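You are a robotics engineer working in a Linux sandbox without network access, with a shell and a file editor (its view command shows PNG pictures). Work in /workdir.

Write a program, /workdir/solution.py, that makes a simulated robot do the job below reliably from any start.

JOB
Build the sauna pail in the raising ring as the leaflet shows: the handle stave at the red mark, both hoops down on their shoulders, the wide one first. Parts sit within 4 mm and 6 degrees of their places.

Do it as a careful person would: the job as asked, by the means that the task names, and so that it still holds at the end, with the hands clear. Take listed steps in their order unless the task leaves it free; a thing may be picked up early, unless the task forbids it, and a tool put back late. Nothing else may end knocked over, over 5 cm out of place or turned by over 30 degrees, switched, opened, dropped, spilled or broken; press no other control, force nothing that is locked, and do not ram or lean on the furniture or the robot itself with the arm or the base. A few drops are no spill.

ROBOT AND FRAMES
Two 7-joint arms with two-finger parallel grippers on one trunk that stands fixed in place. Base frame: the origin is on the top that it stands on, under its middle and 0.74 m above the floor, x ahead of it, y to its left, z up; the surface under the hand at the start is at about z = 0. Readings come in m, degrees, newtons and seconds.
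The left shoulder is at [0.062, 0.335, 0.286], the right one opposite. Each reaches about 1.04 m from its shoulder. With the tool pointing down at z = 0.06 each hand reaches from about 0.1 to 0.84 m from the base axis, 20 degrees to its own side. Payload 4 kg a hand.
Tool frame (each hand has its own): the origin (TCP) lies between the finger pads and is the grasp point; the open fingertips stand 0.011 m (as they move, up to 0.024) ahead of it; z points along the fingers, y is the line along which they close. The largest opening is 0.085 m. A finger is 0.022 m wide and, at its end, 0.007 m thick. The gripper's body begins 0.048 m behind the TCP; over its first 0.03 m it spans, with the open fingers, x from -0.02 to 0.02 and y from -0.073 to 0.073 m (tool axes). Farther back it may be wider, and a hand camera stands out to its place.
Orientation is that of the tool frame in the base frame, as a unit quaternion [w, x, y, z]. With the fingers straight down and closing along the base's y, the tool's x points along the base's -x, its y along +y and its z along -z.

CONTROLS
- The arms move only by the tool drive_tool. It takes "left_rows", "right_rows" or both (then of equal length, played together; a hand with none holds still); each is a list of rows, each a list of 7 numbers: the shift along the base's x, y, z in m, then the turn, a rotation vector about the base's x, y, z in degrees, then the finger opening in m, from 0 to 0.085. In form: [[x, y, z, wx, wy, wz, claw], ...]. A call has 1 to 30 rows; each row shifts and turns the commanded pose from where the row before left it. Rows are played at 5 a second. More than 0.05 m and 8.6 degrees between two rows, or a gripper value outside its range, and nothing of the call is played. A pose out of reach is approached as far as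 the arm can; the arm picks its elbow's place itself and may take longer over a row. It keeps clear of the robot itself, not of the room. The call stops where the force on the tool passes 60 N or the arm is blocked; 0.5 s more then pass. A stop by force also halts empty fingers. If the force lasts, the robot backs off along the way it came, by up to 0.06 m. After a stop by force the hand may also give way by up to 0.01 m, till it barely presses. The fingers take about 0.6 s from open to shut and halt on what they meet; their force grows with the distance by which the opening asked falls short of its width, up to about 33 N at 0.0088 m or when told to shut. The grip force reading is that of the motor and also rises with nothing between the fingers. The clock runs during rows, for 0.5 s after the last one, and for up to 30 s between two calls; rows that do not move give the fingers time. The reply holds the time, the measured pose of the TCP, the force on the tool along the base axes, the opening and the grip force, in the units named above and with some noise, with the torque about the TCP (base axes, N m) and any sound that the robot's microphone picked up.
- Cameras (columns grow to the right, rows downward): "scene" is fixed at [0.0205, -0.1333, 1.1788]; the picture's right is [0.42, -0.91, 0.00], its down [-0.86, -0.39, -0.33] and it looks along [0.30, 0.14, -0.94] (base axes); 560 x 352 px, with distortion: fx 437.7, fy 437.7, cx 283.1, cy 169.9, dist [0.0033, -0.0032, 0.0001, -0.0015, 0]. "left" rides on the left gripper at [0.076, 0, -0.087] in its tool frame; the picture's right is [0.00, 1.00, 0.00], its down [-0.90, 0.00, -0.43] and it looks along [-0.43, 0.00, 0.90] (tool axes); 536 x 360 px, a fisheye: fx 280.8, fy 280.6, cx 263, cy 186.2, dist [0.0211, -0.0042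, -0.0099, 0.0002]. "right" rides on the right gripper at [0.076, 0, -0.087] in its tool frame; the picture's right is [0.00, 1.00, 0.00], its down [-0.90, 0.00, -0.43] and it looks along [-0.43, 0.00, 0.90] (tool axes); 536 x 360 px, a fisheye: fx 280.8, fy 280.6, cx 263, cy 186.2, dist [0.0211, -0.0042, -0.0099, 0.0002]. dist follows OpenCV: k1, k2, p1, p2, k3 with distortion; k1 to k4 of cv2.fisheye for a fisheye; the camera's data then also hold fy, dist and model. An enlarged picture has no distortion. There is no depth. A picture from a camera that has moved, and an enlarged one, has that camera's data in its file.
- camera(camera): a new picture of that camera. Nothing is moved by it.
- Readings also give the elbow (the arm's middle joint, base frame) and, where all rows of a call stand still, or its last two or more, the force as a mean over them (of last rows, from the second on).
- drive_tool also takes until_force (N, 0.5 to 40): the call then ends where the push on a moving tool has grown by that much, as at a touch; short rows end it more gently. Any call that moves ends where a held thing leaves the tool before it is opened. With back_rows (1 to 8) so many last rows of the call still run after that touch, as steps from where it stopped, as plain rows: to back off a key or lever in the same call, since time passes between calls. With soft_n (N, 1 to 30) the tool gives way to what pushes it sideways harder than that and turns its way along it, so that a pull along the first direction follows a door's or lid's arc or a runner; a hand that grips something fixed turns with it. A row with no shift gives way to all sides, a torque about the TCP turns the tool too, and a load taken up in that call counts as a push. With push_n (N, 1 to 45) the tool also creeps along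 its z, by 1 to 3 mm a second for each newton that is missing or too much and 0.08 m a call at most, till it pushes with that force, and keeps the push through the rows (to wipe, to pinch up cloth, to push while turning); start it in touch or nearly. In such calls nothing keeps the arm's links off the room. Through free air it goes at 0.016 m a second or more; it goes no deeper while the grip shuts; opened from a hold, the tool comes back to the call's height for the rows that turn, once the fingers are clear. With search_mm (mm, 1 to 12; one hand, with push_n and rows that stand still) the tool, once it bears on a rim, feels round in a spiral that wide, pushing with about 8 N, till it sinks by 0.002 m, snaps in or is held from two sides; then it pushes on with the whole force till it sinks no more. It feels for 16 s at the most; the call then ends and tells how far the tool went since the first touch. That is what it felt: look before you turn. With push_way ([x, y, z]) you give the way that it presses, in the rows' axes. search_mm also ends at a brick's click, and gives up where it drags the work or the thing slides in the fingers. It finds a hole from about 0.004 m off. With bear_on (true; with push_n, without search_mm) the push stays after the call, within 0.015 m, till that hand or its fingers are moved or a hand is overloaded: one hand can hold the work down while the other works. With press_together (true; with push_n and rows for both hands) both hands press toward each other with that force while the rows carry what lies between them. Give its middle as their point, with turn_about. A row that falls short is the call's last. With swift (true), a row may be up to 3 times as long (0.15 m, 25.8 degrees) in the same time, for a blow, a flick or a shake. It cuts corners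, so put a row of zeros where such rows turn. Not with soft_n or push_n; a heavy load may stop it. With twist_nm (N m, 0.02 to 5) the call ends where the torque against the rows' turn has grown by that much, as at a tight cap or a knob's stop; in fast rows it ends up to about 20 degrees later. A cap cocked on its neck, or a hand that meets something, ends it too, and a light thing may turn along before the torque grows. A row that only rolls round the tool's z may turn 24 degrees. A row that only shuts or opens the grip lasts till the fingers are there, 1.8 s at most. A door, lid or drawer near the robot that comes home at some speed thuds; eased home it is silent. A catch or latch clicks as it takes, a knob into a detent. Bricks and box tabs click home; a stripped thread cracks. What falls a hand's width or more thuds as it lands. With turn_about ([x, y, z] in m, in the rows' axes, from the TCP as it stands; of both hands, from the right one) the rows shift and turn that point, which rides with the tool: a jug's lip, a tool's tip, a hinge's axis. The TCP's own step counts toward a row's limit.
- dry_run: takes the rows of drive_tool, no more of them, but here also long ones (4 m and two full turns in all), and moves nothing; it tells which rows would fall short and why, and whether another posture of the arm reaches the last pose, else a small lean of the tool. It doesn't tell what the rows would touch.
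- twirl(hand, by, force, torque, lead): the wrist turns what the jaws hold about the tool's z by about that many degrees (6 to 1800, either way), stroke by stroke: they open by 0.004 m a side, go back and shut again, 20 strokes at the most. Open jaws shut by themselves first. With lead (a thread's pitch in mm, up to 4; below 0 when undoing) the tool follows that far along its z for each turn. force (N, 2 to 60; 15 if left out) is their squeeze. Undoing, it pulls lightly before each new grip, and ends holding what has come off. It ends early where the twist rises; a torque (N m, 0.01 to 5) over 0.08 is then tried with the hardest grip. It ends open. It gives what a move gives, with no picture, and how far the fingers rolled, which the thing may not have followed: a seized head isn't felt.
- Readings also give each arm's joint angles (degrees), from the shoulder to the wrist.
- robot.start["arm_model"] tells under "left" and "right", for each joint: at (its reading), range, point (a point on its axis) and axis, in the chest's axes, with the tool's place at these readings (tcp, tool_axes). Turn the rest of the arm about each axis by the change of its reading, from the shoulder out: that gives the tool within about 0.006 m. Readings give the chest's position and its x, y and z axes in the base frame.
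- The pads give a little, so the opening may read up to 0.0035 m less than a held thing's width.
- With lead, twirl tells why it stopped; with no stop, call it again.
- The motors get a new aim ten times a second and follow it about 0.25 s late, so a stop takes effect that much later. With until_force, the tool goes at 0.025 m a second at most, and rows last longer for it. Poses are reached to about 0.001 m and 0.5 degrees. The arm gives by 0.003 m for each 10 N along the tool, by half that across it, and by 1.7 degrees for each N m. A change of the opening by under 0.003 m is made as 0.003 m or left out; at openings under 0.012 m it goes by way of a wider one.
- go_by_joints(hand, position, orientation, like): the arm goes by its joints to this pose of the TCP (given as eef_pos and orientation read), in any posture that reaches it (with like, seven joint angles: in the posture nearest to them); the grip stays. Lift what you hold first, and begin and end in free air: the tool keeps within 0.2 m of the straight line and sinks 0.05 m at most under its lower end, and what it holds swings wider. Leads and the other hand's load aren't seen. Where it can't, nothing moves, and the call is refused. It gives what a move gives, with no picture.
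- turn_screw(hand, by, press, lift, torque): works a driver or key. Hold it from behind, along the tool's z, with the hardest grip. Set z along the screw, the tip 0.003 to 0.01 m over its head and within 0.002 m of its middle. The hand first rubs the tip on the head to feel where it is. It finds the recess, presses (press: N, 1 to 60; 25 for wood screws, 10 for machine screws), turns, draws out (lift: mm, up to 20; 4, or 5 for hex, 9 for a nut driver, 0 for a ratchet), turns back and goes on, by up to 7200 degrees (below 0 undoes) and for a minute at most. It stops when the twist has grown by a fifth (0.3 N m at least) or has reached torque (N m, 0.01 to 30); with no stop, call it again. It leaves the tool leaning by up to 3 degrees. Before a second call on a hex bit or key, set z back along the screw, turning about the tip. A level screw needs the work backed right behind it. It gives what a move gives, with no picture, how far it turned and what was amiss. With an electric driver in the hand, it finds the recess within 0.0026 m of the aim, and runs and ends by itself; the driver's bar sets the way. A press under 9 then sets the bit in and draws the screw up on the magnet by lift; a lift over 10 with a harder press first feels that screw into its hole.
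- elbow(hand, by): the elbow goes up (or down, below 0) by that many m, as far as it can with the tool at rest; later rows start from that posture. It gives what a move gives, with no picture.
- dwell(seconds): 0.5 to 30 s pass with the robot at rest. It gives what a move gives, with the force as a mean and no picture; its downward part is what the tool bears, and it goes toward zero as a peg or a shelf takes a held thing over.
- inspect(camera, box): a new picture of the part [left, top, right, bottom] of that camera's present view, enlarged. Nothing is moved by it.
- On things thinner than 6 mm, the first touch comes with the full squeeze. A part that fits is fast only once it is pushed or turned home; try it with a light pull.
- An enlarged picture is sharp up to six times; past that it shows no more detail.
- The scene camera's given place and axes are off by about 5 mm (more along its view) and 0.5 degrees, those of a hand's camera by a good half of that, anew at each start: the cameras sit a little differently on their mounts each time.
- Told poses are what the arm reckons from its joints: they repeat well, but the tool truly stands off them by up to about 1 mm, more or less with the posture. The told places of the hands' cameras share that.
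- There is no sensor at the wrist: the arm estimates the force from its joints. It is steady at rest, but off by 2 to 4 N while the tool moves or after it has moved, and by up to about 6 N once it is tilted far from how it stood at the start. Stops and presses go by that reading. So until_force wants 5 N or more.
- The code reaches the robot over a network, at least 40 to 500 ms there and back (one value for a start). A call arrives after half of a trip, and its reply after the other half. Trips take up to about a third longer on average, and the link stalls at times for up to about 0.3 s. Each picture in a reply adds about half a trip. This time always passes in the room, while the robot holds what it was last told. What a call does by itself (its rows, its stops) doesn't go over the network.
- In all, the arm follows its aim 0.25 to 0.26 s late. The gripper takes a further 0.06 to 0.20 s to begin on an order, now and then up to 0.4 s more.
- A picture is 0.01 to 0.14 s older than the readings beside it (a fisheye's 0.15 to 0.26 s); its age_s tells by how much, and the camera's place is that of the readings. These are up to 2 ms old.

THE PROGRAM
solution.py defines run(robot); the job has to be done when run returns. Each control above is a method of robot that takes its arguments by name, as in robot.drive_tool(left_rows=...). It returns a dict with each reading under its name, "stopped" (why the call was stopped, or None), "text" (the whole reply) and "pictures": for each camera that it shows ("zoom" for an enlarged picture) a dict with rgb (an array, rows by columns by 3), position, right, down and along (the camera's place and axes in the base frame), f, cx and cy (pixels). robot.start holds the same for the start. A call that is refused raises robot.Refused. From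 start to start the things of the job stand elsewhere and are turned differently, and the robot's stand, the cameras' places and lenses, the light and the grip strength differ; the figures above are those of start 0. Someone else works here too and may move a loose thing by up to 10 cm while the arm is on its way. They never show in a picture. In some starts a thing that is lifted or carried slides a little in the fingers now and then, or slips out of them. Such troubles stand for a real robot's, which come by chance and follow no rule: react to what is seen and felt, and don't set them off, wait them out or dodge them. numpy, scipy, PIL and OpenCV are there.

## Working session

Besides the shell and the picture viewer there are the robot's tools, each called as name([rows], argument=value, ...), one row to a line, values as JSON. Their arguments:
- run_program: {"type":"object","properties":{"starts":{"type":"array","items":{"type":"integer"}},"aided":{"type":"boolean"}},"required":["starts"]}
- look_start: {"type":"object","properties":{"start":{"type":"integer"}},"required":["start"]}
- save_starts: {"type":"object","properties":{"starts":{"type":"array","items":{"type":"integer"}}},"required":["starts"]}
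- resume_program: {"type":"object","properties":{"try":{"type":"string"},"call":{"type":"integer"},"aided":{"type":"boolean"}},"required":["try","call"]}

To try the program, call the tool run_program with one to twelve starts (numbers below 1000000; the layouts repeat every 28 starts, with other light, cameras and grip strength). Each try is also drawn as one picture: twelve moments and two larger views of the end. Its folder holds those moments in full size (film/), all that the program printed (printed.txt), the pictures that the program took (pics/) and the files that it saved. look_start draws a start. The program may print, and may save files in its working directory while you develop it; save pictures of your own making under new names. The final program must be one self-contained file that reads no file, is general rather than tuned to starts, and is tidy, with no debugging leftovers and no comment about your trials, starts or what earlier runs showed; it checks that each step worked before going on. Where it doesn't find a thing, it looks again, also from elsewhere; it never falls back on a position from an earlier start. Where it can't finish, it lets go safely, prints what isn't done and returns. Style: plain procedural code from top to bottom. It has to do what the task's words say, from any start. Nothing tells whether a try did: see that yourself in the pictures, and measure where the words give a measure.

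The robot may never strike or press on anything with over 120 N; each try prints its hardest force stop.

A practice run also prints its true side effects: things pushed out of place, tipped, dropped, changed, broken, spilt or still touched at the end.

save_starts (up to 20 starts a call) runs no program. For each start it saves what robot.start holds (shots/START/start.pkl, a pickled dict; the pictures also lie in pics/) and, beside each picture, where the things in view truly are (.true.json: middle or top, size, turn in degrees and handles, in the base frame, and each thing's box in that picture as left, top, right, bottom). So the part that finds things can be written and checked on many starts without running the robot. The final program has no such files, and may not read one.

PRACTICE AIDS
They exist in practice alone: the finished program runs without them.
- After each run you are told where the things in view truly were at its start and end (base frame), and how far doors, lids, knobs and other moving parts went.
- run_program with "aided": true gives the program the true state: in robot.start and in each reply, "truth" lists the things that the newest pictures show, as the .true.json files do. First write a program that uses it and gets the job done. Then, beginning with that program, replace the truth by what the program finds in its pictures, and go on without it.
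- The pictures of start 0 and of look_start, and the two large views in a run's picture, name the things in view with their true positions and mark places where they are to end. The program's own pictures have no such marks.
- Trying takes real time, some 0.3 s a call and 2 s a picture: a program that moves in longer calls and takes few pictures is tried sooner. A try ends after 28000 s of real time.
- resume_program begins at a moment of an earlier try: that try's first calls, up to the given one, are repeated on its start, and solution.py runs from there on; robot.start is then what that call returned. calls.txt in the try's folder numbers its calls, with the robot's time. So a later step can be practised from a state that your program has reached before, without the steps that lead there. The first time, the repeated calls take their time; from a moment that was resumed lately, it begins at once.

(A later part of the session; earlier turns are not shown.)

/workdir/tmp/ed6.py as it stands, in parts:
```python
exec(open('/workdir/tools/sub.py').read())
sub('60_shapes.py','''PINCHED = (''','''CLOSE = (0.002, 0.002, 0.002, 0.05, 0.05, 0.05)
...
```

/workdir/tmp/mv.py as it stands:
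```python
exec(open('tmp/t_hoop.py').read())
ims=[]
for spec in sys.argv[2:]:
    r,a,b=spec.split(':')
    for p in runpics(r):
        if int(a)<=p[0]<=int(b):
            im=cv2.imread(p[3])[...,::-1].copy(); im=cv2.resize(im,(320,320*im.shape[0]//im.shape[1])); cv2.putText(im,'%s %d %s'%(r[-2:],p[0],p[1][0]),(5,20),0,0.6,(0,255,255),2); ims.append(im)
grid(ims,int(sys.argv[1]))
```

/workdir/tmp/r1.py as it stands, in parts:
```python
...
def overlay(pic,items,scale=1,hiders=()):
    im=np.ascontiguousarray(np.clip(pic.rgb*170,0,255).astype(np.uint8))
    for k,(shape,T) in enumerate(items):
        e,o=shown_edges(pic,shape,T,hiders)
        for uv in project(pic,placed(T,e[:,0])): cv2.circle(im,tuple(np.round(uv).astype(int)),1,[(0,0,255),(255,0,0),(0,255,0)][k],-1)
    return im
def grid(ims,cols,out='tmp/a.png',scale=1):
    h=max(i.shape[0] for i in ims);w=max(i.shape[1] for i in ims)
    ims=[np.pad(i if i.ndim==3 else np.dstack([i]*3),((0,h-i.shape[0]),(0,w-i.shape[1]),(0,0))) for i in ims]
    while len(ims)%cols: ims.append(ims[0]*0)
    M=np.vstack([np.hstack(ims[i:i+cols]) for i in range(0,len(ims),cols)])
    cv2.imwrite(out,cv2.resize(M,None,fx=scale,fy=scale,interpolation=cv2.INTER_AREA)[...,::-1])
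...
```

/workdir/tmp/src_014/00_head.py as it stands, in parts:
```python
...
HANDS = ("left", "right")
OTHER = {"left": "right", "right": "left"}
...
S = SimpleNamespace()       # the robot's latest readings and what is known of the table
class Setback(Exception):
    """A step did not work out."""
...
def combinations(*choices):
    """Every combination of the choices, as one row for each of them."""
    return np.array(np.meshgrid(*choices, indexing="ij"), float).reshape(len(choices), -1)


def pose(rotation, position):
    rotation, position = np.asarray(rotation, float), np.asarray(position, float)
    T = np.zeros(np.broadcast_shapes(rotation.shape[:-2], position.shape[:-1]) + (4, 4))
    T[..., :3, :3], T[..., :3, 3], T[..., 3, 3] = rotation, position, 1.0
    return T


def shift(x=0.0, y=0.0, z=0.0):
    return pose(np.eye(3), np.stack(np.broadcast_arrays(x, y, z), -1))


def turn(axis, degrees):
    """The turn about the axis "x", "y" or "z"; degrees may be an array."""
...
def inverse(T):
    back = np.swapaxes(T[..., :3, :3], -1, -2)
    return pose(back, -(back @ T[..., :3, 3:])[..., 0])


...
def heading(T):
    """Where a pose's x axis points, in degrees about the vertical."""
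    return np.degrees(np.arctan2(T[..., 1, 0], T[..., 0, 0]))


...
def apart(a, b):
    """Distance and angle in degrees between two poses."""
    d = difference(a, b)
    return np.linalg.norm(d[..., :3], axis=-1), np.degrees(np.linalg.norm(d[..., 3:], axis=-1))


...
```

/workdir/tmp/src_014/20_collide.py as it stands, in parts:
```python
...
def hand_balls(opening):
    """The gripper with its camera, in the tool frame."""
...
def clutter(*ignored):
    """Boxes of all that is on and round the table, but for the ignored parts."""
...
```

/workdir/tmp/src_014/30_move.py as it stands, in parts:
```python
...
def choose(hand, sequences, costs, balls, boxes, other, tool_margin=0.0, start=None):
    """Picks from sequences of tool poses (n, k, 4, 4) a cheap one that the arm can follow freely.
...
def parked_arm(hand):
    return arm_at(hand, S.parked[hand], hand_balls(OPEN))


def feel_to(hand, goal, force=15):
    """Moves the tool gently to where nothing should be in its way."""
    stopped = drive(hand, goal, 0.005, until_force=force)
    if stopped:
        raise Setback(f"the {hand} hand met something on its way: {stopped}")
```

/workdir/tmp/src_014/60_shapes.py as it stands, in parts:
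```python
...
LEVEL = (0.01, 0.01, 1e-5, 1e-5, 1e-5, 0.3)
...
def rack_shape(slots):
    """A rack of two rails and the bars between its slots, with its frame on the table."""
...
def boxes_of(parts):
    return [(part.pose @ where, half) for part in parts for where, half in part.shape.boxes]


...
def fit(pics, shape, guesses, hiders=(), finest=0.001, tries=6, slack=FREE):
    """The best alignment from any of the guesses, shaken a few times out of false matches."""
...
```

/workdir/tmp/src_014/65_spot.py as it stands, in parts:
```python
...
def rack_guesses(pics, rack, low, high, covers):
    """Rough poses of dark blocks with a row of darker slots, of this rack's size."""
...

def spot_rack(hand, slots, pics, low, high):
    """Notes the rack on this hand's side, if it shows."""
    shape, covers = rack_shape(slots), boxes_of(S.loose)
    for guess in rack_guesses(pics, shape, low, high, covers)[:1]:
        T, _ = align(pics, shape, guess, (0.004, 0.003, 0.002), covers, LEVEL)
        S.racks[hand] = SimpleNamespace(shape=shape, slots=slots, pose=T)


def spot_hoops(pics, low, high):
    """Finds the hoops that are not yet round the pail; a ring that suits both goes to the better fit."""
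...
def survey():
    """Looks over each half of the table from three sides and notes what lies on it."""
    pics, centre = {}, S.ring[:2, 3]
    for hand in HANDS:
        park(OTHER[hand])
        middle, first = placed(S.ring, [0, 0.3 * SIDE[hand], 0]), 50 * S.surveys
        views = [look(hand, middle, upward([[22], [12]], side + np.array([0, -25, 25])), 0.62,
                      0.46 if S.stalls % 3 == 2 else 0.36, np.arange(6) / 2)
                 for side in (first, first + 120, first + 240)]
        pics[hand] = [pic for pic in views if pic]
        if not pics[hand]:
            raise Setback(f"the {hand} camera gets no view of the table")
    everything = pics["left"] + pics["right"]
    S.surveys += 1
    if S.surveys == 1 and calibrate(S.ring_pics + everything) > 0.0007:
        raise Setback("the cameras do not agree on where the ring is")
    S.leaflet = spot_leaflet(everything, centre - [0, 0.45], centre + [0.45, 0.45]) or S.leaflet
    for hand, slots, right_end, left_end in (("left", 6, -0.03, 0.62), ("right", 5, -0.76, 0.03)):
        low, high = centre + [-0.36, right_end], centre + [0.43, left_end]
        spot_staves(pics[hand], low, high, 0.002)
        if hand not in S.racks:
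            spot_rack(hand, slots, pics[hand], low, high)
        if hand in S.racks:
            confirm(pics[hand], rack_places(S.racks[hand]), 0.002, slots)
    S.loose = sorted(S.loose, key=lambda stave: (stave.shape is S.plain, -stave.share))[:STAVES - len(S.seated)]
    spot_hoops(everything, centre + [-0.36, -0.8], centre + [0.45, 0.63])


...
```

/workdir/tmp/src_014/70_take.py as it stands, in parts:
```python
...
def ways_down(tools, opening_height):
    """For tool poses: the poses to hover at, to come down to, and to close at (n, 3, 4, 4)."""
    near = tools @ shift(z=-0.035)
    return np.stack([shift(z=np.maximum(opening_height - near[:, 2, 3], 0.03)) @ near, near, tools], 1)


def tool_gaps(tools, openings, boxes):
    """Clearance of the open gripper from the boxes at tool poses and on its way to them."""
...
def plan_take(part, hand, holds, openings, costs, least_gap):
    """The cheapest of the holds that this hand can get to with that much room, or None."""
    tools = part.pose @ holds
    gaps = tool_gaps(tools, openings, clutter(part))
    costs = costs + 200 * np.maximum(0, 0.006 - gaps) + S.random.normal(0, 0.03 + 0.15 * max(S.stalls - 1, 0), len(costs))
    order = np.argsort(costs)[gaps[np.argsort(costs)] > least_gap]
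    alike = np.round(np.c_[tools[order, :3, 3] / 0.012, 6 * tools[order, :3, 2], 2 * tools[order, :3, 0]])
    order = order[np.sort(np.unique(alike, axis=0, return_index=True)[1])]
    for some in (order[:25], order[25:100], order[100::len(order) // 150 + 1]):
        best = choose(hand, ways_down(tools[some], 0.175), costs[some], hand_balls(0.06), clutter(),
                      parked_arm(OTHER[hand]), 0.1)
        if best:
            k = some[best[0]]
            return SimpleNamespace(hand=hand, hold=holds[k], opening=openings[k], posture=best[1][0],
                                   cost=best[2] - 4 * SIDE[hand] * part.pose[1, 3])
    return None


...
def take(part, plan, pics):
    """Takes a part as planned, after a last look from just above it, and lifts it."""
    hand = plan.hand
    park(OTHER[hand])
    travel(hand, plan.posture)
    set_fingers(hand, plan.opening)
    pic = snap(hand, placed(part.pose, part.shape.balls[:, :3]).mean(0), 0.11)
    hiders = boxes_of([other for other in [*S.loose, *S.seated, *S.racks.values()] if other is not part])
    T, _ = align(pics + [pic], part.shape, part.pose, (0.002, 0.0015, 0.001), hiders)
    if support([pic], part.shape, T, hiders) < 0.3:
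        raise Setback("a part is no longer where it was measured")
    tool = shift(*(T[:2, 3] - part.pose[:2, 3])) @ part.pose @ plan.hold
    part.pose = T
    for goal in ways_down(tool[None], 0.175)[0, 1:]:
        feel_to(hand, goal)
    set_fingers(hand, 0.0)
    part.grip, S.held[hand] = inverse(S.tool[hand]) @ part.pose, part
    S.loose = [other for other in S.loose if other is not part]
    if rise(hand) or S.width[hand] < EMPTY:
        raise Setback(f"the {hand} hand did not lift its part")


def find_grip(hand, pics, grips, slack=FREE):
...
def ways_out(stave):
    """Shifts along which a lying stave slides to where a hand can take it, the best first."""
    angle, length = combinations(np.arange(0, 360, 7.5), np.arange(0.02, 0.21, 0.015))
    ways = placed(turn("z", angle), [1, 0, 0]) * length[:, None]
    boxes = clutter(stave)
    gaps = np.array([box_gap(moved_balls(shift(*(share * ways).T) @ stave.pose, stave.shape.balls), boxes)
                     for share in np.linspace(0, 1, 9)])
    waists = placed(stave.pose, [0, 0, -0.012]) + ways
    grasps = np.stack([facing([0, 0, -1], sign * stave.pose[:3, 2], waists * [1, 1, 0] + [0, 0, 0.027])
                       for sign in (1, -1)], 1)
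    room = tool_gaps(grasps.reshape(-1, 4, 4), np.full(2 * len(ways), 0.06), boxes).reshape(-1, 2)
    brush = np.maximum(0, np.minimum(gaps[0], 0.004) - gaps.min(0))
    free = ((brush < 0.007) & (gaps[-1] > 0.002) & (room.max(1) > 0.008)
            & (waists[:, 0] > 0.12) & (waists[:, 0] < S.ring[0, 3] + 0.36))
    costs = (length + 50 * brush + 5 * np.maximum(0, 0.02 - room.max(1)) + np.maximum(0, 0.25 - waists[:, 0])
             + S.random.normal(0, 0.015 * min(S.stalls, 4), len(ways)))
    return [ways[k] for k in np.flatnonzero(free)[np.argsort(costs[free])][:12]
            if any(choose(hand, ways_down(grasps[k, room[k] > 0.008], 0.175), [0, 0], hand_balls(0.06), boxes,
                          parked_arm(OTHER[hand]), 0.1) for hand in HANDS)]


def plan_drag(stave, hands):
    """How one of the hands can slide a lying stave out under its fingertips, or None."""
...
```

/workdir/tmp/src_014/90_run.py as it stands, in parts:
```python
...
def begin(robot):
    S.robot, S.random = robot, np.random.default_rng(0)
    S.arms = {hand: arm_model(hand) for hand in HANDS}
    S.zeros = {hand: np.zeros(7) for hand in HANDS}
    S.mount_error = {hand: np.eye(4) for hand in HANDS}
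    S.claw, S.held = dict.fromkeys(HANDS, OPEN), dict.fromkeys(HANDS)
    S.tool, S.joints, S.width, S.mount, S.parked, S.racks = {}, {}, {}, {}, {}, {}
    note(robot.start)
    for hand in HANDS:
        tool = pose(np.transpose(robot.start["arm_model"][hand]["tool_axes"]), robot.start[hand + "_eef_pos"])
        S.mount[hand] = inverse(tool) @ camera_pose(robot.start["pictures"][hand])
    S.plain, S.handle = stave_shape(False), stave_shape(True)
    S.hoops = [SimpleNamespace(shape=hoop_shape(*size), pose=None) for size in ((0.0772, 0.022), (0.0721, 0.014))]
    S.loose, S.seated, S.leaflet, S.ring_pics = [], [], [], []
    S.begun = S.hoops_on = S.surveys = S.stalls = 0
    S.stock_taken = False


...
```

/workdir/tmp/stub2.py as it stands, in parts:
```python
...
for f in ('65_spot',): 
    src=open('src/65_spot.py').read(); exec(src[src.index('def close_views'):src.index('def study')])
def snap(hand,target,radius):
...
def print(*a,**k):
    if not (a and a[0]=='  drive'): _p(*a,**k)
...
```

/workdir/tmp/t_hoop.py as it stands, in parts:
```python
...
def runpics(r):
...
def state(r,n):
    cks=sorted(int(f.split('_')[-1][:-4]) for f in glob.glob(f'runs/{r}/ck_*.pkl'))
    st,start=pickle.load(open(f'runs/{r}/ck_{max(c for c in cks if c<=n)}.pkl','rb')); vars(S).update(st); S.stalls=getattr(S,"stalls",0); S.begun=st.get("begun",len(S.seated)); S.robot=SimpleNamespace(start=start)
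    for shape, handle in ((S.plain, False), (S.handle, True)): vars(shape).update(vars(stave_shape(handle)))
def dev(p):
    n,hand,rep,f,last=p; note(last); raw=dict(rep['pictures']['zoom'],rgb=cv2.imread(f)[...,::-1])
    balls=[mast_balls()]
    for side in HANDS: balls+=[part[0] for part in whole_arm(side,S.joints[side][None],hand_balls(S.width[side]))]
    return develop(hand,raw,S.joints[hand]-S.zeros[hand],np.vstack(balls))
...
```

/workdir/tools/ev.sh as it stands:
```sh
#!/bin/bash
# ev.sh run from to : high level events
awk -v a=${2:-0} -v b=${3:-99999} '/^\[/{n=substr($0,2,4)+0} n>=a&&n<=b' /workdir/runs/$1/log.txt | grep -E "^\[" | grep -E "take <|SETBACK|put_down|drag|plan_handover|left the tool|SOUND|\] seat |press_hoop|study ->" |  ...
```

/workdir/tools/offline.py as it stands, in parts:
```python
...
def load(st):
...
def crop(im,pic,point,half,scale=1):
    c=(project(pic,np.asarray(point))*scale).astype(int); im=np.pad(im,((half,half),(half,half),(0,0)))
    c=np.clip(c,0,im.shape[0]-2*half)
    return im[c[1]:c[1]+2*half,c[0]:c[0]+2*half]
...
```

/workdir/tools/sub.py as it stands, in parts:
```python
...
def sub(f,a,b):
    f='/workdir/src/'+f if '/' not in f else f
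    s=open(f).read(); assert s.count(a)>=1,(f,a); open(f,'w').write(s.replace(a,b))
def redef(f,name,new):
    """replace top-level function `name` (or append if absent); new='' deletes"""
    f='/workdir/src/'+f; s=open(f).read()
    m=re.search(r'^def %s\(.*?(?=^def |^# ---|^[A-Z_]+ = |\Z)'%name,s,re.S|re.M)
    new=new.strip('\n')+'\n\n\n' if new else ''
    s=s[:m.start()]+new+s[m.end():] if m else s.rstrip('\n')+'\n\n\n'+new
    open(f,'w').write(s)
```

View /workdir/tmp/a.png

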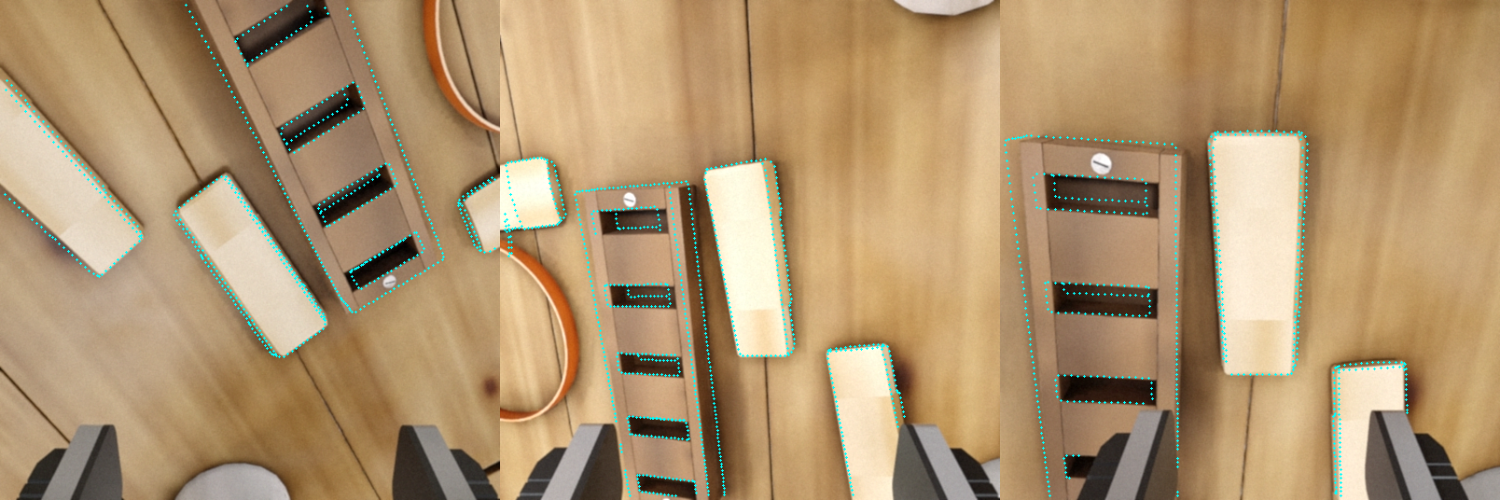

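```bash
cd /workdir; cat > tmp/t_rack.py <<'E'
exec(open('tmp/t_hoop.py').read().split("if __name__")[0])
np.set_printoptions(precision=4,suppress=True,linewidth=200)
for r in sorted(os.listdir('runs')):
    if not r.startswith('014') and not r.startswith('011'): continue
    cks=sorted(int(f.split('_')[-1][:-4]) for f in glob.glob(f'runs/{r}/ck_*.pkl'))
    st,start=pickle.load(open(f'runs/{r}/ck_{cks[min(3,len(cks)-1)]}.pkl','rb'))
    print(r,st['ring'][:2,3],'%.1f'%heading(st['ring']),[(h[0],((inverse(st['ring'])@rk.pose)[:2,3]*1000).round(1).tolist(),round(float(heading(inverse(st['ring'])@rk.pose)),1)) for h,rk in st['racks'].items()])
E
OMP_NUM_THREADS=1 python3 tmp/t_rack.py; tools/ev.sh 014_start89 0 99999 150 | grep -v "seat \|handover -> True"
```

```text
011_start29 [0.2198 0.1895] -0.1 [('l', [19.3, 294.9], -1.8), ('r', [17.2, -290.4], 1.8)]
011_start30 [0.3201 0.1396] 0.0 [('l', [17.1, 290.7], 1.0), ('r', [16.5, -290.6], -1.1)]
011_start31 [ 0.3196 -0.06  ] 0.0 [('l', [17.0, 290.4], -1.3), ('r', [-2.1, -289.5], 10.7)]
011_start33 [ 0.2711 -0.1103] 0.0 [('l', [17.7, 290.4], 1.3), ('r', [14.8, -290.2], 0.0)]
011_start35 [ 0.3201 -0.0597] 0.1 [('l', [15.1, 290.5], -0.2), ('r', [16.1, -290.6], -1.3)]
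011_start36 [ 0.2716 -0.0099] -0.0 [('l', [16.8, 290.6], -1.1), ('r', [14.8, -290.5], -0.0)]
011_start37 [ 0.3204 -0.06  ] 0.0 [('l', [16.7, 290.5], -1.3), ('r', [16.4, -290.5], -1.0)]
011_start39 [ 0.3201 -0.0596] 0.2 [('l', [16.9, 290.7], -1.1), ('r', [14.7, -290.8], -0.5)]
011_start41 [0.2192 0.1894] 0.0 [('l', [17.8, 290.5], -1.5), ('r', [14.7, -290.3], -0.0)]
011_start56 [ 0.3199 -0.0601] 0.0 [('l', [17.7, 290.5], -1.5), ('r', [14.9, -290.1], -0.0)]
011_start60 [0.3198 0.1404] -0.0 [('l', [15.4, 290.6], -0.7), ('r', [17.0, -290.3], 1.8)]
011_start66 [0.3194 0.04  ] -0.0 [('l', [16.6, 290.4], -1.2), ('r', [16.3, -290.6], -1.1)]
014_start85 [0.2201 0.1907] 0.1 [('l', [17.3, 290.8], -1.1), ('r', [16.8, -290.7], 1.8)]
014_start86 [0.3199 0.1398] 0.0 [('l', [16.2, 290.6], 1.2), ('r', [16.3, -290.5], -1.7)]
014_start87 [ 0.3205 -0.0588] 0.0 [('l', [16.6, 290.6], -1.2), ('r', [16.7, -290.3], -1.6)]
014_start88 [0.3205 0.1402] -0.1 [('l', [13.5, 290.3], -1.9), ('r', [14.6, -290.4], 0.1)]
014_start89 [ 0.2703 -0.1092] -0.1 [('l', [17.4, 290.6], 1.6), ('r', [14.4, -290.4], -0.0)]
014_start90 [ 0.3196 -0.1604] -0.0 [('l', [18.0, 290.6], 1.9), ('r', [14.3, -290.4], -0.1)]
014_start91 [ 0.3216 -0.0588] 0.1 [('l', [15.8, 290.3], -0.5), ('r', [16.9, -290.0], -1.7)]
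014_start92 [ 0.2702 -0.0103] 0.0 [('l', [17.2, 290.7], -1.3), ('r', [15.1, -290.6], 0.0)]
014_start93 [ 0.3203 -0.06  ] 0.0 [('l', [17.1, 290.4], -1.4), ('r', [15.6, -290.3], -0.1)]
014_start94 [0.3198 0.0402] 0.1 [('l', [17.4, 290.3], -1.2), ('r', [18.3, -290.4], 1.9)]
014_start96 [0.3201 0.14  ] 0.0 [('l', [16.9, 290.4], 1.0), ('r', [17.1, -290.5], 1.6)]
014_start97 [0.22   0.1898] 0.0 [('l', [17.8, 290.1], -1.0), ('r', [17.5, -290.5], 1.8)]
[ 43 173.0] study -> <handle [0.263 0.398 0.007] z-0.02> 0.89 truth handle stave [ 0. -0. -2.] tilt 95 (mine 91) (5.4s)
[ 43 173.0] take <handle [0.263 0.398 0.007] z-0.02> <plan left open 0.056 cost 1.9 > 
[ 83 298.5] study -> <stave [ 0.246 -0.006 0.034] z0.50> 0.74 truth pail stave [-0. 0. -0.] tilt 56 (mine 60) (3.2s)
[ 83 298.5] take <stave [ 0.246 -0.006 0.034] z0.50> <plan right open 0.060 cost 0.9 > 
[ 121 435.2] study -> <stave [ 0.285 -0.397 0.066] z1.00> 0.77 truth pail stave [0. 0. 0.] tilt 0 (mine 3) (5.0s)
[ 121 435.2] take <stave [ 0.285 -0.397 0.066] z1.00> <plan right open 0.026 cost 1.0 direct> 
[ 149 521.6] study -> <stave [ 0.408 -0.233 0.007] z-0.01> 0.74 truth pail stave [ 0. 0. -0.] tilt 95 (mine 91) (3.1s)
[ 149 521.6] take <stave [ 0.408 -0.233 0.007] z-0.01> <plan right open 0.060 cost 0.6 > 
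[ 188 633.3] study -> <stave [ 0.263 -0.295 0.032] z0.00> 0.85 truth pail stave [-0. -1. 0.] tilt 86 (mine 90) (3.0s)
[ 188 633.3] take <stave [ 0.263 -0.295 0.032] z0.00> <plan right open 0.059 cost 1.4 > 
[ 231 757.8] study -> <stave [0.087 0.177 0.006] z-0.01> 0.75 truth pail stave [-2. -1. -0.] tilt 87 (mine 91) (2.7s)
[ 231 757.8] take <stave [0.087 0.177 0.006] z-0.01> <plan right open 0.060 cost 1.5 > 
[ 272 881.5] study -> <stave [0.224 0.168 0.022] z0.29> 0.83 truth pail stave [-1. -0. 1.] tilt 69 (mine 73) (3.1s)
[ 272 881.5] take <stave [0.224 0.168 0.022] z0.29> <plan right open 0.060 cost 1.5 > 
[ 316 1010.6] study -> <stave [0.356 0.145 0.007] z-0.01> 0.76 truth pail stave [ 0. -1. -1.] tilt 87 (mine 91) (3.0s)
[ 316 1010.6] take <stave [0.356 0.145 0.007] z-0.01> <plan left open 0.047 cost 1.6 > 
[ 353 1138.9] study -> <stave [0.192 0.081 0.007] z-0.02> 0.67 truth pail stave [-1. 0. -0.] tilt 95 (mine 91) (2.8s)
[ 353 1138.9] take <stave [0.192 0.081 0.007] z-0.02> <plan right open 0.060 cost 1.6 > 
[ 393 1250.7] study -> <stave [ 0.377 -0.555 0.007] z-0.03> 0.67 truth pail stave [ 1. 0. -0.] tilt 95 (mine 92) (2.6s)
[ 393 1250.7] take <stave [ 0.377 -0.555 0.007] z-0.03> <plan right open 0.060 cost -0.9 > 
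[ 433 1371.3] study -> <stave [ 0.227 -0.435 0.008] z-0.01> 0.61 truth pail stave [ 1. 1. -1.] tilt 95 (mine 91) (2.6s)
[ 457 1483.3] study -> <stave [ 0.228 -0.434 0.007] z-0.02> 0.58 truth pail stave [-0. 0. -0.] tilt 95 (mine 91) (4.5s)
[ 482 1591.2] study -> <stave [ 0.227 -0.435 0.007] z-0.02> 0.74 truth pail stave [ 1. 1. -0.] tilt 95 (mine 91) (2.1s)
[ 506 1701.5] study -> <stave [ 0.227 -0.435 0.007] z-0.02> 0.77 truth pail stave [ 1. 1. -0.] tilt 95 (mine 91) (2.1s)
[ 530 1811.2] study -> <stave [ 0.228 -0.434 0.007] z-0.02> 0.76 truth pail stave [ 0. 0. -0.] tilt 95 (mine 91) (2.8s)
[ 530 1811.2] drag ns
[ 564 1959.9] study -> <stave [ 0.186 -0.581 0.007] z-0.02> 0.78 truth pail stave [ 1. -0. -0.] tilt 95 (mine 91) (3.1s)
[ 564 1959.9] take <stave [ 0.186 -0.581 0.007] z-0.02> <plan right open 0.053 cost -1.5 > 
[ 619 2128.7] take <part [0.45 0.221 0.011] z1.00> <plan left open 0.026 cost 0.1 > 
[ 661 2272.2] take <part [ 0.437 -0.418 0.007] z1.00> <plan right open 0.026 cost -1.1 > 
```

```bash
cd /workdir; cat > tmp/t_rack3.py <<'E'
exec(open('tmp/t_hoop.py').read().split("if __name__")[0])
np.set_printoptions(precision=4,suppress=True,linewidth=200)
for r in sorted(os.listdir('runs'))[int(sys.argv[1])::2]:
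    if not r.startswith('014') and not r.startswith('011'): continue
    state(r,60); P=runpics(r); cks=sorted(int(f.split('_')[-1][:-4]) for f in glob.glob(f'runs/{r}/ck_*.pkl'))
    state(r,cks[0]); P=[p for p in P if p[0]<=cks[0]][-6:]
    out=[]
    for hand,slots,re,le in (("left", 6, -0.03, 0.62), ("right", 5, -0.76, 0.03)):
        pics=[dev(p) for p in P if p[1]==hand]; c=S.ring[:2,3]
        low,high=c+[-0.36,re],c+[0.43,le]
        shape,covers=rack_shape(slots),boxes_of(S.loose)
        g=rack_guesses(pics,shape,low,high,covers)
        if not g: out.append('none'); continue
        t0=time.time()
        guesses=(g[0]@turn("z",[0,-2,2,-4,4])[:,None]@shift([0,-0.003,0.003])).reshape(-1,4,4)
        T,s=fit(pics,shape,guesses,covers,0.0015,2,LEVEL)
        d=inverse(S.ring)@T
        out.append('%s %d %5.1f %6.1f %5.1f s%.2f %.1fs'%(hand[0],len(pics),d[0,3]*1000,d[1,3]*1000,heading(d),s,time.time()-t0))
    print(r,out,flush=True)
E
(OMP_NUM_THREADS=1 python3 tmp/t_rack3.py 0 > tmp/o0 2>&1 &  OMP_NUM_THREADS=1 python3 tmp/t_rack3.py 1 > tmp/o1 2>&1; wait); cat tmp/o0 tmp/o1
```

```text
011_start29 ['l 3  15.3  290.4   0.0 s0.36 1.3s', 'r 3  14.9 -290.5   0.0 s0.43 1.2s']
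011_start31 ['l 3  15.0  290.5  -0.1 s0.39 1.2s', 'r 3  -3.9 -289.5   9.8 s0.11 1.2s']
011_start35 ['l 3  14.7  290.6   0.1 s0.39 1.4s', 'r 3  14.5 -290.7  -0.1 s0.44 1.2s']
011_start37 ['l 3  15.0  290.6  -0.1 s0.38 1.3s', 'r 3  15.1 -290.6   0.0 s0.50 1.2s']
011_start41 ['l 3  14.8  290.6   0.0 s0.37 1.5s', 'r 3  14.6 -290.4  -0.0 s0.51 1.1s']
011_start60 ['l 3  14.9  290.6   0.1 s0.39 1.5s', 'r 3  14.7 -290.4   0.1 s0.36 1.4s']
014_start85 ['l 3  14.6  290.7   0.2 s0.31 1.3s', 'r 3  14.4 -290.8  -0.1 s0.45 1.3s']
014_start87 ['l 3  14.8  290.6   0.0 s0.43 1.4s', 'r 3  14.5 -290.4  -0.1 s0.30 1.1s']
014_start89 ['l 3  14.7  290.5   0.0 s0.48 1.4s', 'r 3  14.4 -290.4  -0.0 s0.37 1.3s']
014_start91 ['l 3  15.8  290.3  -0.1 s0.33 1.4s', 'r 3  14.7 -290.0  -0.1 s0.37 1.2s']
014_start93 ['l 3  15.2  290.5  -0.1 s0.37 1.4s', 'r 3  15.5 -290.4   0.1 s0.46 1.2s']
014_start96 ['l 3  16.4  290.3   1.0 s0.29 1.6s', 'r 3  14.5 -290.5  -0.1 s0.40 1.3s']
011_start30 ['l 3  16.0  290.6   0.1 s0.27 1.3s', 'r 3  15.0 -290.6   0.1 s0.49 1.3s']
011_start33 ['l 3  15.4  290.3  -0.1 s0.45 1.3s', 'r 3  14.8 -290.2  -0.0 s0.45 1.4s']
011_start36 ['l 3  14.8  290.6   0.0 s0.38 1.3s', 'r 3  14.8 -290.5  -0.0 s0.46 1.3s']
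011_start39 ['l 3  15.5  290.8  -0.2 s0.36 1.3s', 'r 3  14.8 -290.8   0.0 s0.43 1.1s']
011_start56 ['l 3  14.9  290.6  -0.0 s0.33 1.5s', 'r 3  14.8 -290.2  -0.1 s0.47 1.0s']
011_start66 ['l 3  15.0  290.4   0.0 s0.30 1.5s', 'r 3  15.0 -290.6  -0.0 s0.45 1.4s']
014_start86 ['l 3  14.6  290.3   0.2 s0.32 1.3s', 'r 3  14.4 -290.6  -0.1 s0.48 1.3s']
014_start88 ['l 3  13.8  290.3   0.2 s0.35 1.3s', 'r 3  14.6 -290.5   0.1 s0.38 1.3s']
014_start90 ['l 3  14.8  290.6   0.1 s0.43 1.4s', 'r 3  14.3 -290.4  -0.1 s0.44 1.4s']
014_start92 ['l 3  15.1  290.7  -0.1 s0.34 1.3s', 'r 3  15.1 -290.6   0.0 s0.50 1.3s']
014_start94 ['l 3  15.2  290.4  -0.1 s0.29 1.3s', 'r 3  15.1 -290.4   0.0 s0.38 1.3s']
014_start97 ['l 3  14.7  290.2   0.0 s0.30 1.6s', 'r 3  14.7 -290.5   0.0 s0.48 1.4s']
```

```bash
cd /workdir; cat > tmp/t_rack4.py <<'E'
exec(open('tmp/t_hoop.py').read().split("if __name__")[0])
np.set_printoptions(precision=4,suppress=True,linewidth=200)
r='011_start31'
P=runpics(r); cks=sorted(int(f.split('_')[-1][:-4]) for f in glob.glob(f'runs/{r}/ck_*.pkl'))
state(r,cks[0]); P=[p for p in P if p[0]<=cks[0]][-6:]
hand,slots,re,le="right", 5, -0.76, 0.03
pics=[dev(p) for p in P if p[1]==hand]; c=S.ring[:2,3]
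low,high=c+[-0.36,re],c+[0.43,le]
shape,covers=rack_shape(slots),boxes_of(S.loose)
G=rack_guesses(pics,shape,low,high,covers); print(len(G))
for g in G[:4]:
    d=inverse(S.ring)@g; print('guess',d[:2,3],heading(d))
    guesses=(g@turn("z",np.arange(-12,13,2))[:,None]@shift(np.arange(-0.018,0.019,0.006))).reshape(-1,4,4)
    t0=time.time()
    T,s=fit(pics,shape,guesses,covers,0.0015,2,LEVEL); d=inverse(S.ring)@T
    print(d[:2,3],heading(d),s,time.time()-t0)
grid([crop(overlay(p,[(shape,G[0])]),p,G[0][:3,3],150) for p in pics],3,scale=1.5)
E
OMP_NUM_THREADS=1 python3 tmp/t_rack4.py
```

```text
138
guess [-0.0022 -0.29  ] 9.965377063579515
[ 0.0145 -0.2901] -0.12170392090326745 0.27572070355201334 6.140249967575073
guess [ 0.0219 -0.226 ] 5.965377063579515
[ 0.0146 -0.2296] 0.384224198045101 0.14722645739772197 6.598134756088257
guess [-0.0121 -0.214 ] -2.0346229364204853
[-0.0209 -0.2115] 0.1464755428517824 0.13483717255700844 5.95518946647644
guess [-0.0101 -0.244 ] -2.0346229364204853
[-0.0209 -0.2439] -0.03019547820055249 0.14186373647897155 6.307162284851074
```

View /workdir/tmp/a.png

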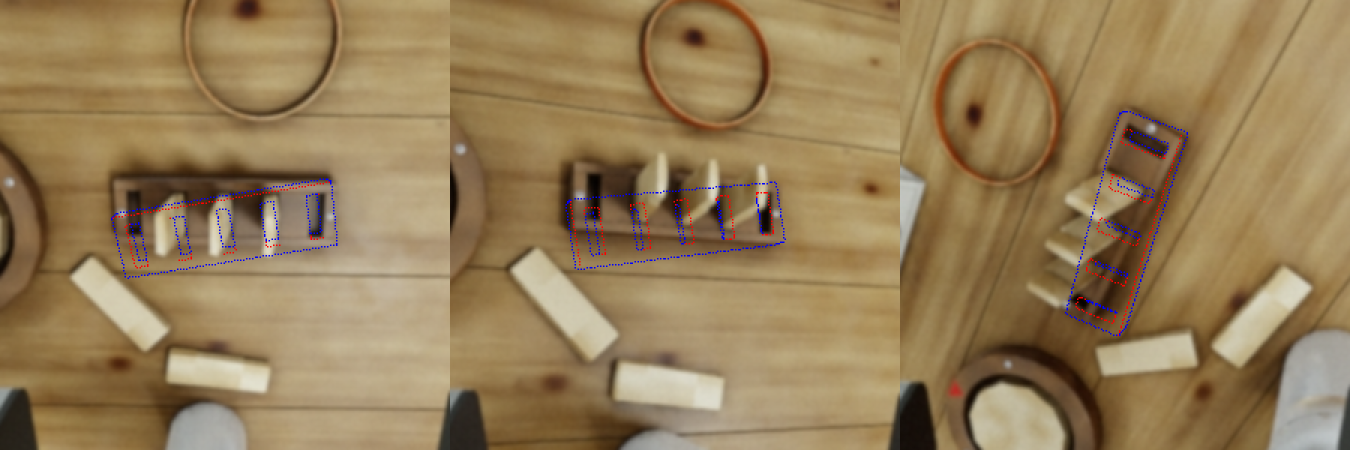

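```bash
cd /workdir; cat > tmp/e1.py <<'E'
exec(open('tools/sub.py').read())
redef('src/65_spot.py','spot_rack','''def spot_rack(hand, slots, pics, low, high):
    """Notes the rack on this hand's side, unless it has shown more clearly before."""
    shape, covers = rack_shape(slots), boxes_of(S.loose)
    for guess in rack_guesses(pics, shape, low, high, covers)[:1]:
        angle, across = combinations(np.arange(-12, 13, 3), np.arange(-0.018, 0.019, 0.006))
        T, share = fit(pics, shape, guess @ turn("z", angle) @ shift(across), covers, 0.0015, 2, LEVEL)
        if hand not in S.racks or share > S.racks[hand].share:
            S.racks[hand] = SimpleNamespace(shape=shape, slots=slots, pose=T, share=share)
''')
sub('src/65_spot.py','''        if hand not in S.racks:
            spot_rack''','''        if hand not in S.racks or S.racks[hand].share < 0.3:
            spot_rack''')
sub('src/70_take.py','''    """The cheapest of the holds that this hand can get to with that much room, or None."""
    tools = part.pose @ holds
    gaps = tool_gaps(tools, openings, clutter(part))
    costs = costs + 200''','''    """The cheapest of the holds that this hand can get to with that much room, or None.

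    Where a take has failed, more room is wanted, and a hold unlike the one tried."""
    tools = part.pose @ holds
    gaps = tool_gaps(tools, openings, clutter(part))
    for missed in S.missed:
        distance, angle = apart(tools, missed)
        gaps = gaps - 0.002 * (distance < 0.05)
        costs = costs + 2 * ((distance < 0.012) & (angle < 10))
    costs = costs + 200''')
sub('src/70_take.py','''    part.pose = T
    for goal in ways_down(tool[None], 0.175)[0, 1:]:
        feel_to(hand, goal)
''','''    part.pose = T
    S.missed.append(tool)
    for goal in ways_down(tool[None], 0.175)[0, 1:]:
        feel_to(hand, goal)
''')
sub('src/70_take.py','''        raise Setback(f"the {hand} hand did not lift its part")
''','''        raise Setback(f"the {hand} hand did not lift its part")
    S.missed.pop()
''')
sub('src/90_run.py','S.loose, S.seated, S.leaflet, S.ring_pics = [], [], [], []','S.loose, S.seated, S.leaflet, S.ring_pics, S.missed = [], [], [], [], []')
sub('tmp/t_hoop.py','vars(S).update(st);','S.missed=[]; vars(S).update(st);')
E
python3 tmp/e1.py; cat tmp/t_dr.py; python3 tmp/mv.py 4 014_start89:428:433 014_start89:525:532; grep -n "ways_out\|plan_drag\|CHECKP" runs/014_start89/log.txt | sed -n 8,30p | cut -c1-200; ls runs/014_start89/ck*
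```

```text
exec(open('tmp/t_hoop.py').read())
for n in (503,550):
    state('011_start41',n); S.begun=len(S.seated)
    s=S.loose[0]; print(s.pose[:3,3],s.pose[:3,2],[r.pose[:2,3] for r in S.racks.values()],[h.pose[:2,3] for h in S.hoops])
    for h in HANDS:
        t0=time.time(); p=plan_stave(s,[h],0.0005); print(h,p and p.cost,time.time()-t0)
    t0=time.time(); print(np.array(ways_out(s))); p=plan_drag(s,HANDS); print(p and (p.hand,p.way,p.tools[2][:3,2]),time.time()-t0)
308:[ 308  983.1] CHECKPOINT seated 7 hoops 0
348:[ 348 1112.8] CHECKPOINT seated 8 hoops 0
388:[ 387 1235.5] CHECKPOINT seated 9 hoops 0
428:[ 426 1353.4] CHECKPOINT seated 10 hoops 0
471:[ 453 1442.8] CHECKPOINT seated 10 hoops 0
514:[ 478 1549.8] CHECKPOINT seated 10 hoops 0
557:[ 502 1664.4] CHECKPOINT seated 10 hoops 0
600:[ 526 1774.7] CHECKPOINT seated 10 hoops 0
652:[ 560 1920.8] CHECKPOINT seated 10 hoops 0
702:[ 606 2086.5] CHECKPOINT seated 11 hoops 0
762:[ 657 2263.8] CHECKPOINT seated 11 hoops 1
runs/014_start89/ck_115.pkl
runs/014_start89/ck_143.pkl
runs/014_start89/ck_182.pkl
runs/014_start89/ck_224.pkl
runs/014_start89/ck_265.pkl
runs/014_start89/ck_308.pkl
runs/014_start89/ck_348.pkl
runs/014_start89/ck_36.pkl
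runs/014_start89/ck_387.pkl
runs/014_start89/ck_426.pkl
runs/014_start89/ck_453.pkl
runs/014_start89/ck_478.pkl
runs/014_start89/ck_502.pkl
runs/014_start89/ck_526.pkl
runs/014_start89/ck_560.pkl
runs/014_start89/ck_606.pkl
runs/014_start89/ck_657.pkl
runs/014_start89/ck_78.pklTraceback (most recent call last):
  File "/workdir/tmp/e1.py", line 2, in <module>
    redef('src/65_spot.py','spot_rack','''def spot_rack(hand, slots, pics, low, high):
    ~~~~~^^^^^^^^^^^^^^^^^^^^^^^^^^^^^^^^^^^^^^^^^^^^^^^^^^^^^^^^^^^^^^^^^^^^^^^^^^^^^
        """Notes the rack on this hand's side, unless it has shown more clearly before."""
        ^^^^^^^^^^^^^^^^^^^^^^^^^^^^^^^^^^^^^^^^^^^^^^^^^^^^^^^^^^^^^^^^^^^^^^^^^^^^^^^^^^
    ...<5 lines>...
                S.racks[hand] = SimpleNamespace(shape=shape, slots=slots, pose=T, share=share)
                ^^^^^^^^^^^^^^^^^^^^^^^^^^^^^^^^^^^^^^^^^^^^^^^^^^^^^^^^^^^^^^^^^^^^^^^^^^^^^^
    ''')
    ^^^^
  File "<string>", line 7, in redef
FileNotFoundError: [Errno 2] No such file or directory: '/workdir/src/src/65_spot.py'
```

View /workdir/tmp/a.png

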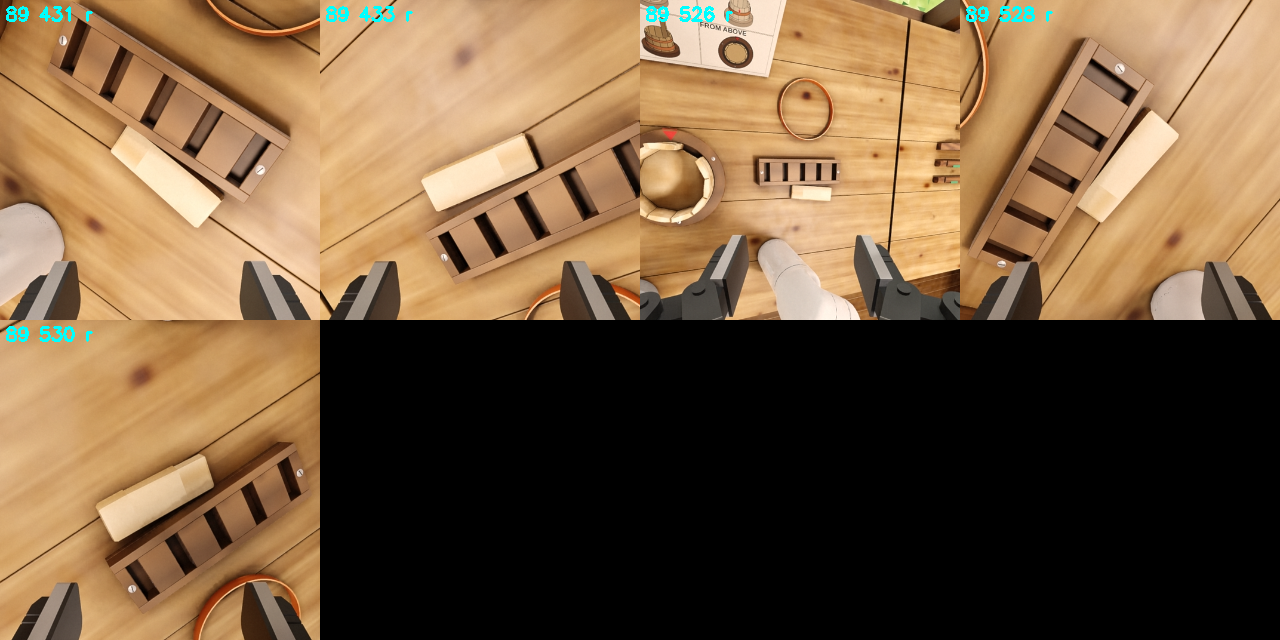

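```bash
cd /workdir; sed -i "s#'src/#'#g; s#^sub('tmp/t_hoop.py'#sub('../tmp/t_hoop.py'#" tmp/e1.py; python3 tmp/e1.py; cat > tmp/t_dr.py <<'E'
exec(open('tmp/t_hoop.py').read())
for r,n in (('014_start89',426),('014_start89',453),('011_start41',503),('014_start97',1566)):
    state(r,n); S.begun=len(S.seated)
    s=S.loose[0]; print(s.pose[:3,3],s.pose[:3,2],[r.pose[:2,3] for r in S.racks.values()],[h.pose[:2,3] for h in S.hoops])
    t0=time.time(); print(np.array(list(ways_out(s)))[:,:2].T if list(ways_out(s)) else None,time.time()-t0); t0=time.time(); p=plan_drag(s,HANDS); print(p and (p.hand,p.way,p.tools[2][:3,2]),time.time()-t0)
E
OMP_NUM_THREADS=1 python3 tmp/t_dr.py
cat > tmp/e2.py <<'E'
exec(open('tools/sub.py').read())
sub('70_take.py','''    return [ways[k] for k in np.flatnonzero(free)[np.argsort(costs[free])][:12]
            if any(choose(hand, ways_down(grasps[k, room[k] > 0.008], 0.175), [0, 0], hand_balls(0.06), boxes,
                          parked_arm(OTHER[hand]), 0.1) for hand in HANDS)]
''','''    order = np.flatnonzero(free)[np.argsort(costs[free])]
    for k in np.r_[order[:10], order[10::len(order) // 40 + 1]]:
        downs = ways_down(grasps[k, room[k] > 0.008], 0.175)
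        if any(choose(hand, downs, [0, 0], hand_balls(0.06), boxes, parked_arm(OTHER[hand]), 0.1) for hand in HANDS):
            yield ways[k]
''')
E
python3 tmp/e2.py; OMP_NUM_THREADS=1 python3 tmp/t_dr.py
```

```text
[ 0.2274 -0.4343  0.0074] [ 0.1058  0.9941 -0.0242] [array([0.2879, 0.1813]), array([ 0.2844, -0.3996])] [array([0.4513, 0.2209]), array([ 0.4371, -0.4179])]
None 0.40534329414367676
None 0.39026951789855957
[ 0.2278 -0.4344  0.0075] [ 0.1038  0.9946 -0.0097] [array([0.2879, 0.1813]), array([ 0.2844, -0.3996])] [array([0.4512, 0.2206]), array([ 0.438 , -0.4181])]
[ 0.2274 -0.4343  0.0074] [ 0.1058  0.9941 -0.0242] [array([0.2879, 0.1813]), array([ 0.2844, -0.3996])] [array([0.4513, 0.2209]), array([ 0.4371, -0.4179])]
[[-0.0246 -0.0478 -0.     -0.0222 -0.0241 -0.044  -0.0775 -0.0944 -0.0479 -0.0518]
 [-0.0918 -0.1155 -0.17   -0.1685 -0.1834 -0.1642 -0.1342 -0.123   0.1787  0.1932]] 1.9831957817077637
('left', array([-0.0246, -0.0918,  0.    ]), array([-0.   , -0.5  , -0.866])) 0.815701961517334
[ 0.2278 -0.4344  0.0075] [ 0.1038  0.9946 -0.0097] [array([0.2879, 0.1813]), array([ 0.2844, -0.3996])] [array([0.4512, 0.2206]), array([ 0.438 , -0.4181])]
[[-0.0124 -0.0285 -0.0421 -0.0285 -0.07   -0.0241 -0.0944 -0.0925]
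 [-0.0942 -0.1063 -0.1016  0.1063 -0.1212 -0.1834 -0.123  -0.1602]] 1.595494270324707
('left', array([-0.0124, -0.0942,  0.    ]), array([-0.   , -0.5  , -0.866])) 0.6675701141357422
[0.2074 0.3164 0.0067] [ 0.9914  0.1296 -0.0157] [array([0.2369, 0.4799]), array([ 0.234, -0.101])] [array([0.3738, 0.537 ]), array([ 0.3788, -0.1105])]
[[0.1239 0.1388 0.1537 0.125  0.11   0.14   0.1685 0.155  0.17  ]
 [0.0163 0.0183 0.0202 0.     0.     0.     0.0222 0.     0.    ]] 1.6269118785858154
('left', array([0.1239, 0.0163, 0.    ]), array([-0.3536, -0.3536, -0.866 ])) 0.8328967094421387
[0.2078 0.3174 0.0063] [ 0.9921  0.125  -0.0106] [array([0.2377, 0.4798]), array([ 0.2375, -0.1007])] [array([0.3739, 0.5383]), array([ 0.3798, -0.1108])]
[[0.14   0.125  0.11   0.1537 0.1388 0.155  0.1239 0.17   0.1685]
 [0.     0.     0.     0.0202 0.0183 0.     0.0163 0.     0.0222]] 1.6011590957641602
('left', array([0.17, 0.  , 0.  ]), array([-0.3536, -0.3536, -0.866 ])) 1.0144119262695312Traceback (most recent call last):
  File "/workdir/tmp/e1.py", line 40, in <module>
    sub('../tmp/t_hoop.py','vars(S).update(st);','S.missed=[]; vars(S).update(st);')
    ~~~^^^^^^^^^^^^^^^^^^^^^^^^^^^^^^^^^^^^^^^^^^^^^^^^^^^^^^^^^^^^^^^^^^^^^^^^^^^^^
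  File "<string>", line 4, in sub
FileNotFoundError: [Errno 2] No such file or directory: '../tmp/t_hoop.py'
Traceback (most recent call last):
  File "/workdir/tmp/t_dr.py", line 5, in <module>
    t0=time.time(); print(np.array(list(ways_out(s)))[:,:2].T if list(ways_out(s)) else None,time.time()-t0); t0=time.time(); p=plan_drag(s,HANDS); print(p and (p.hand,p.way,p.tools[2][:3,2]),time.time()-t0)
                          ~~~~~~~~~~~~~~~~~~~~~~~~~~~^^^^^^
IndexError: too many indices for array: array is 1-dimensional, but 2 were indexed
```

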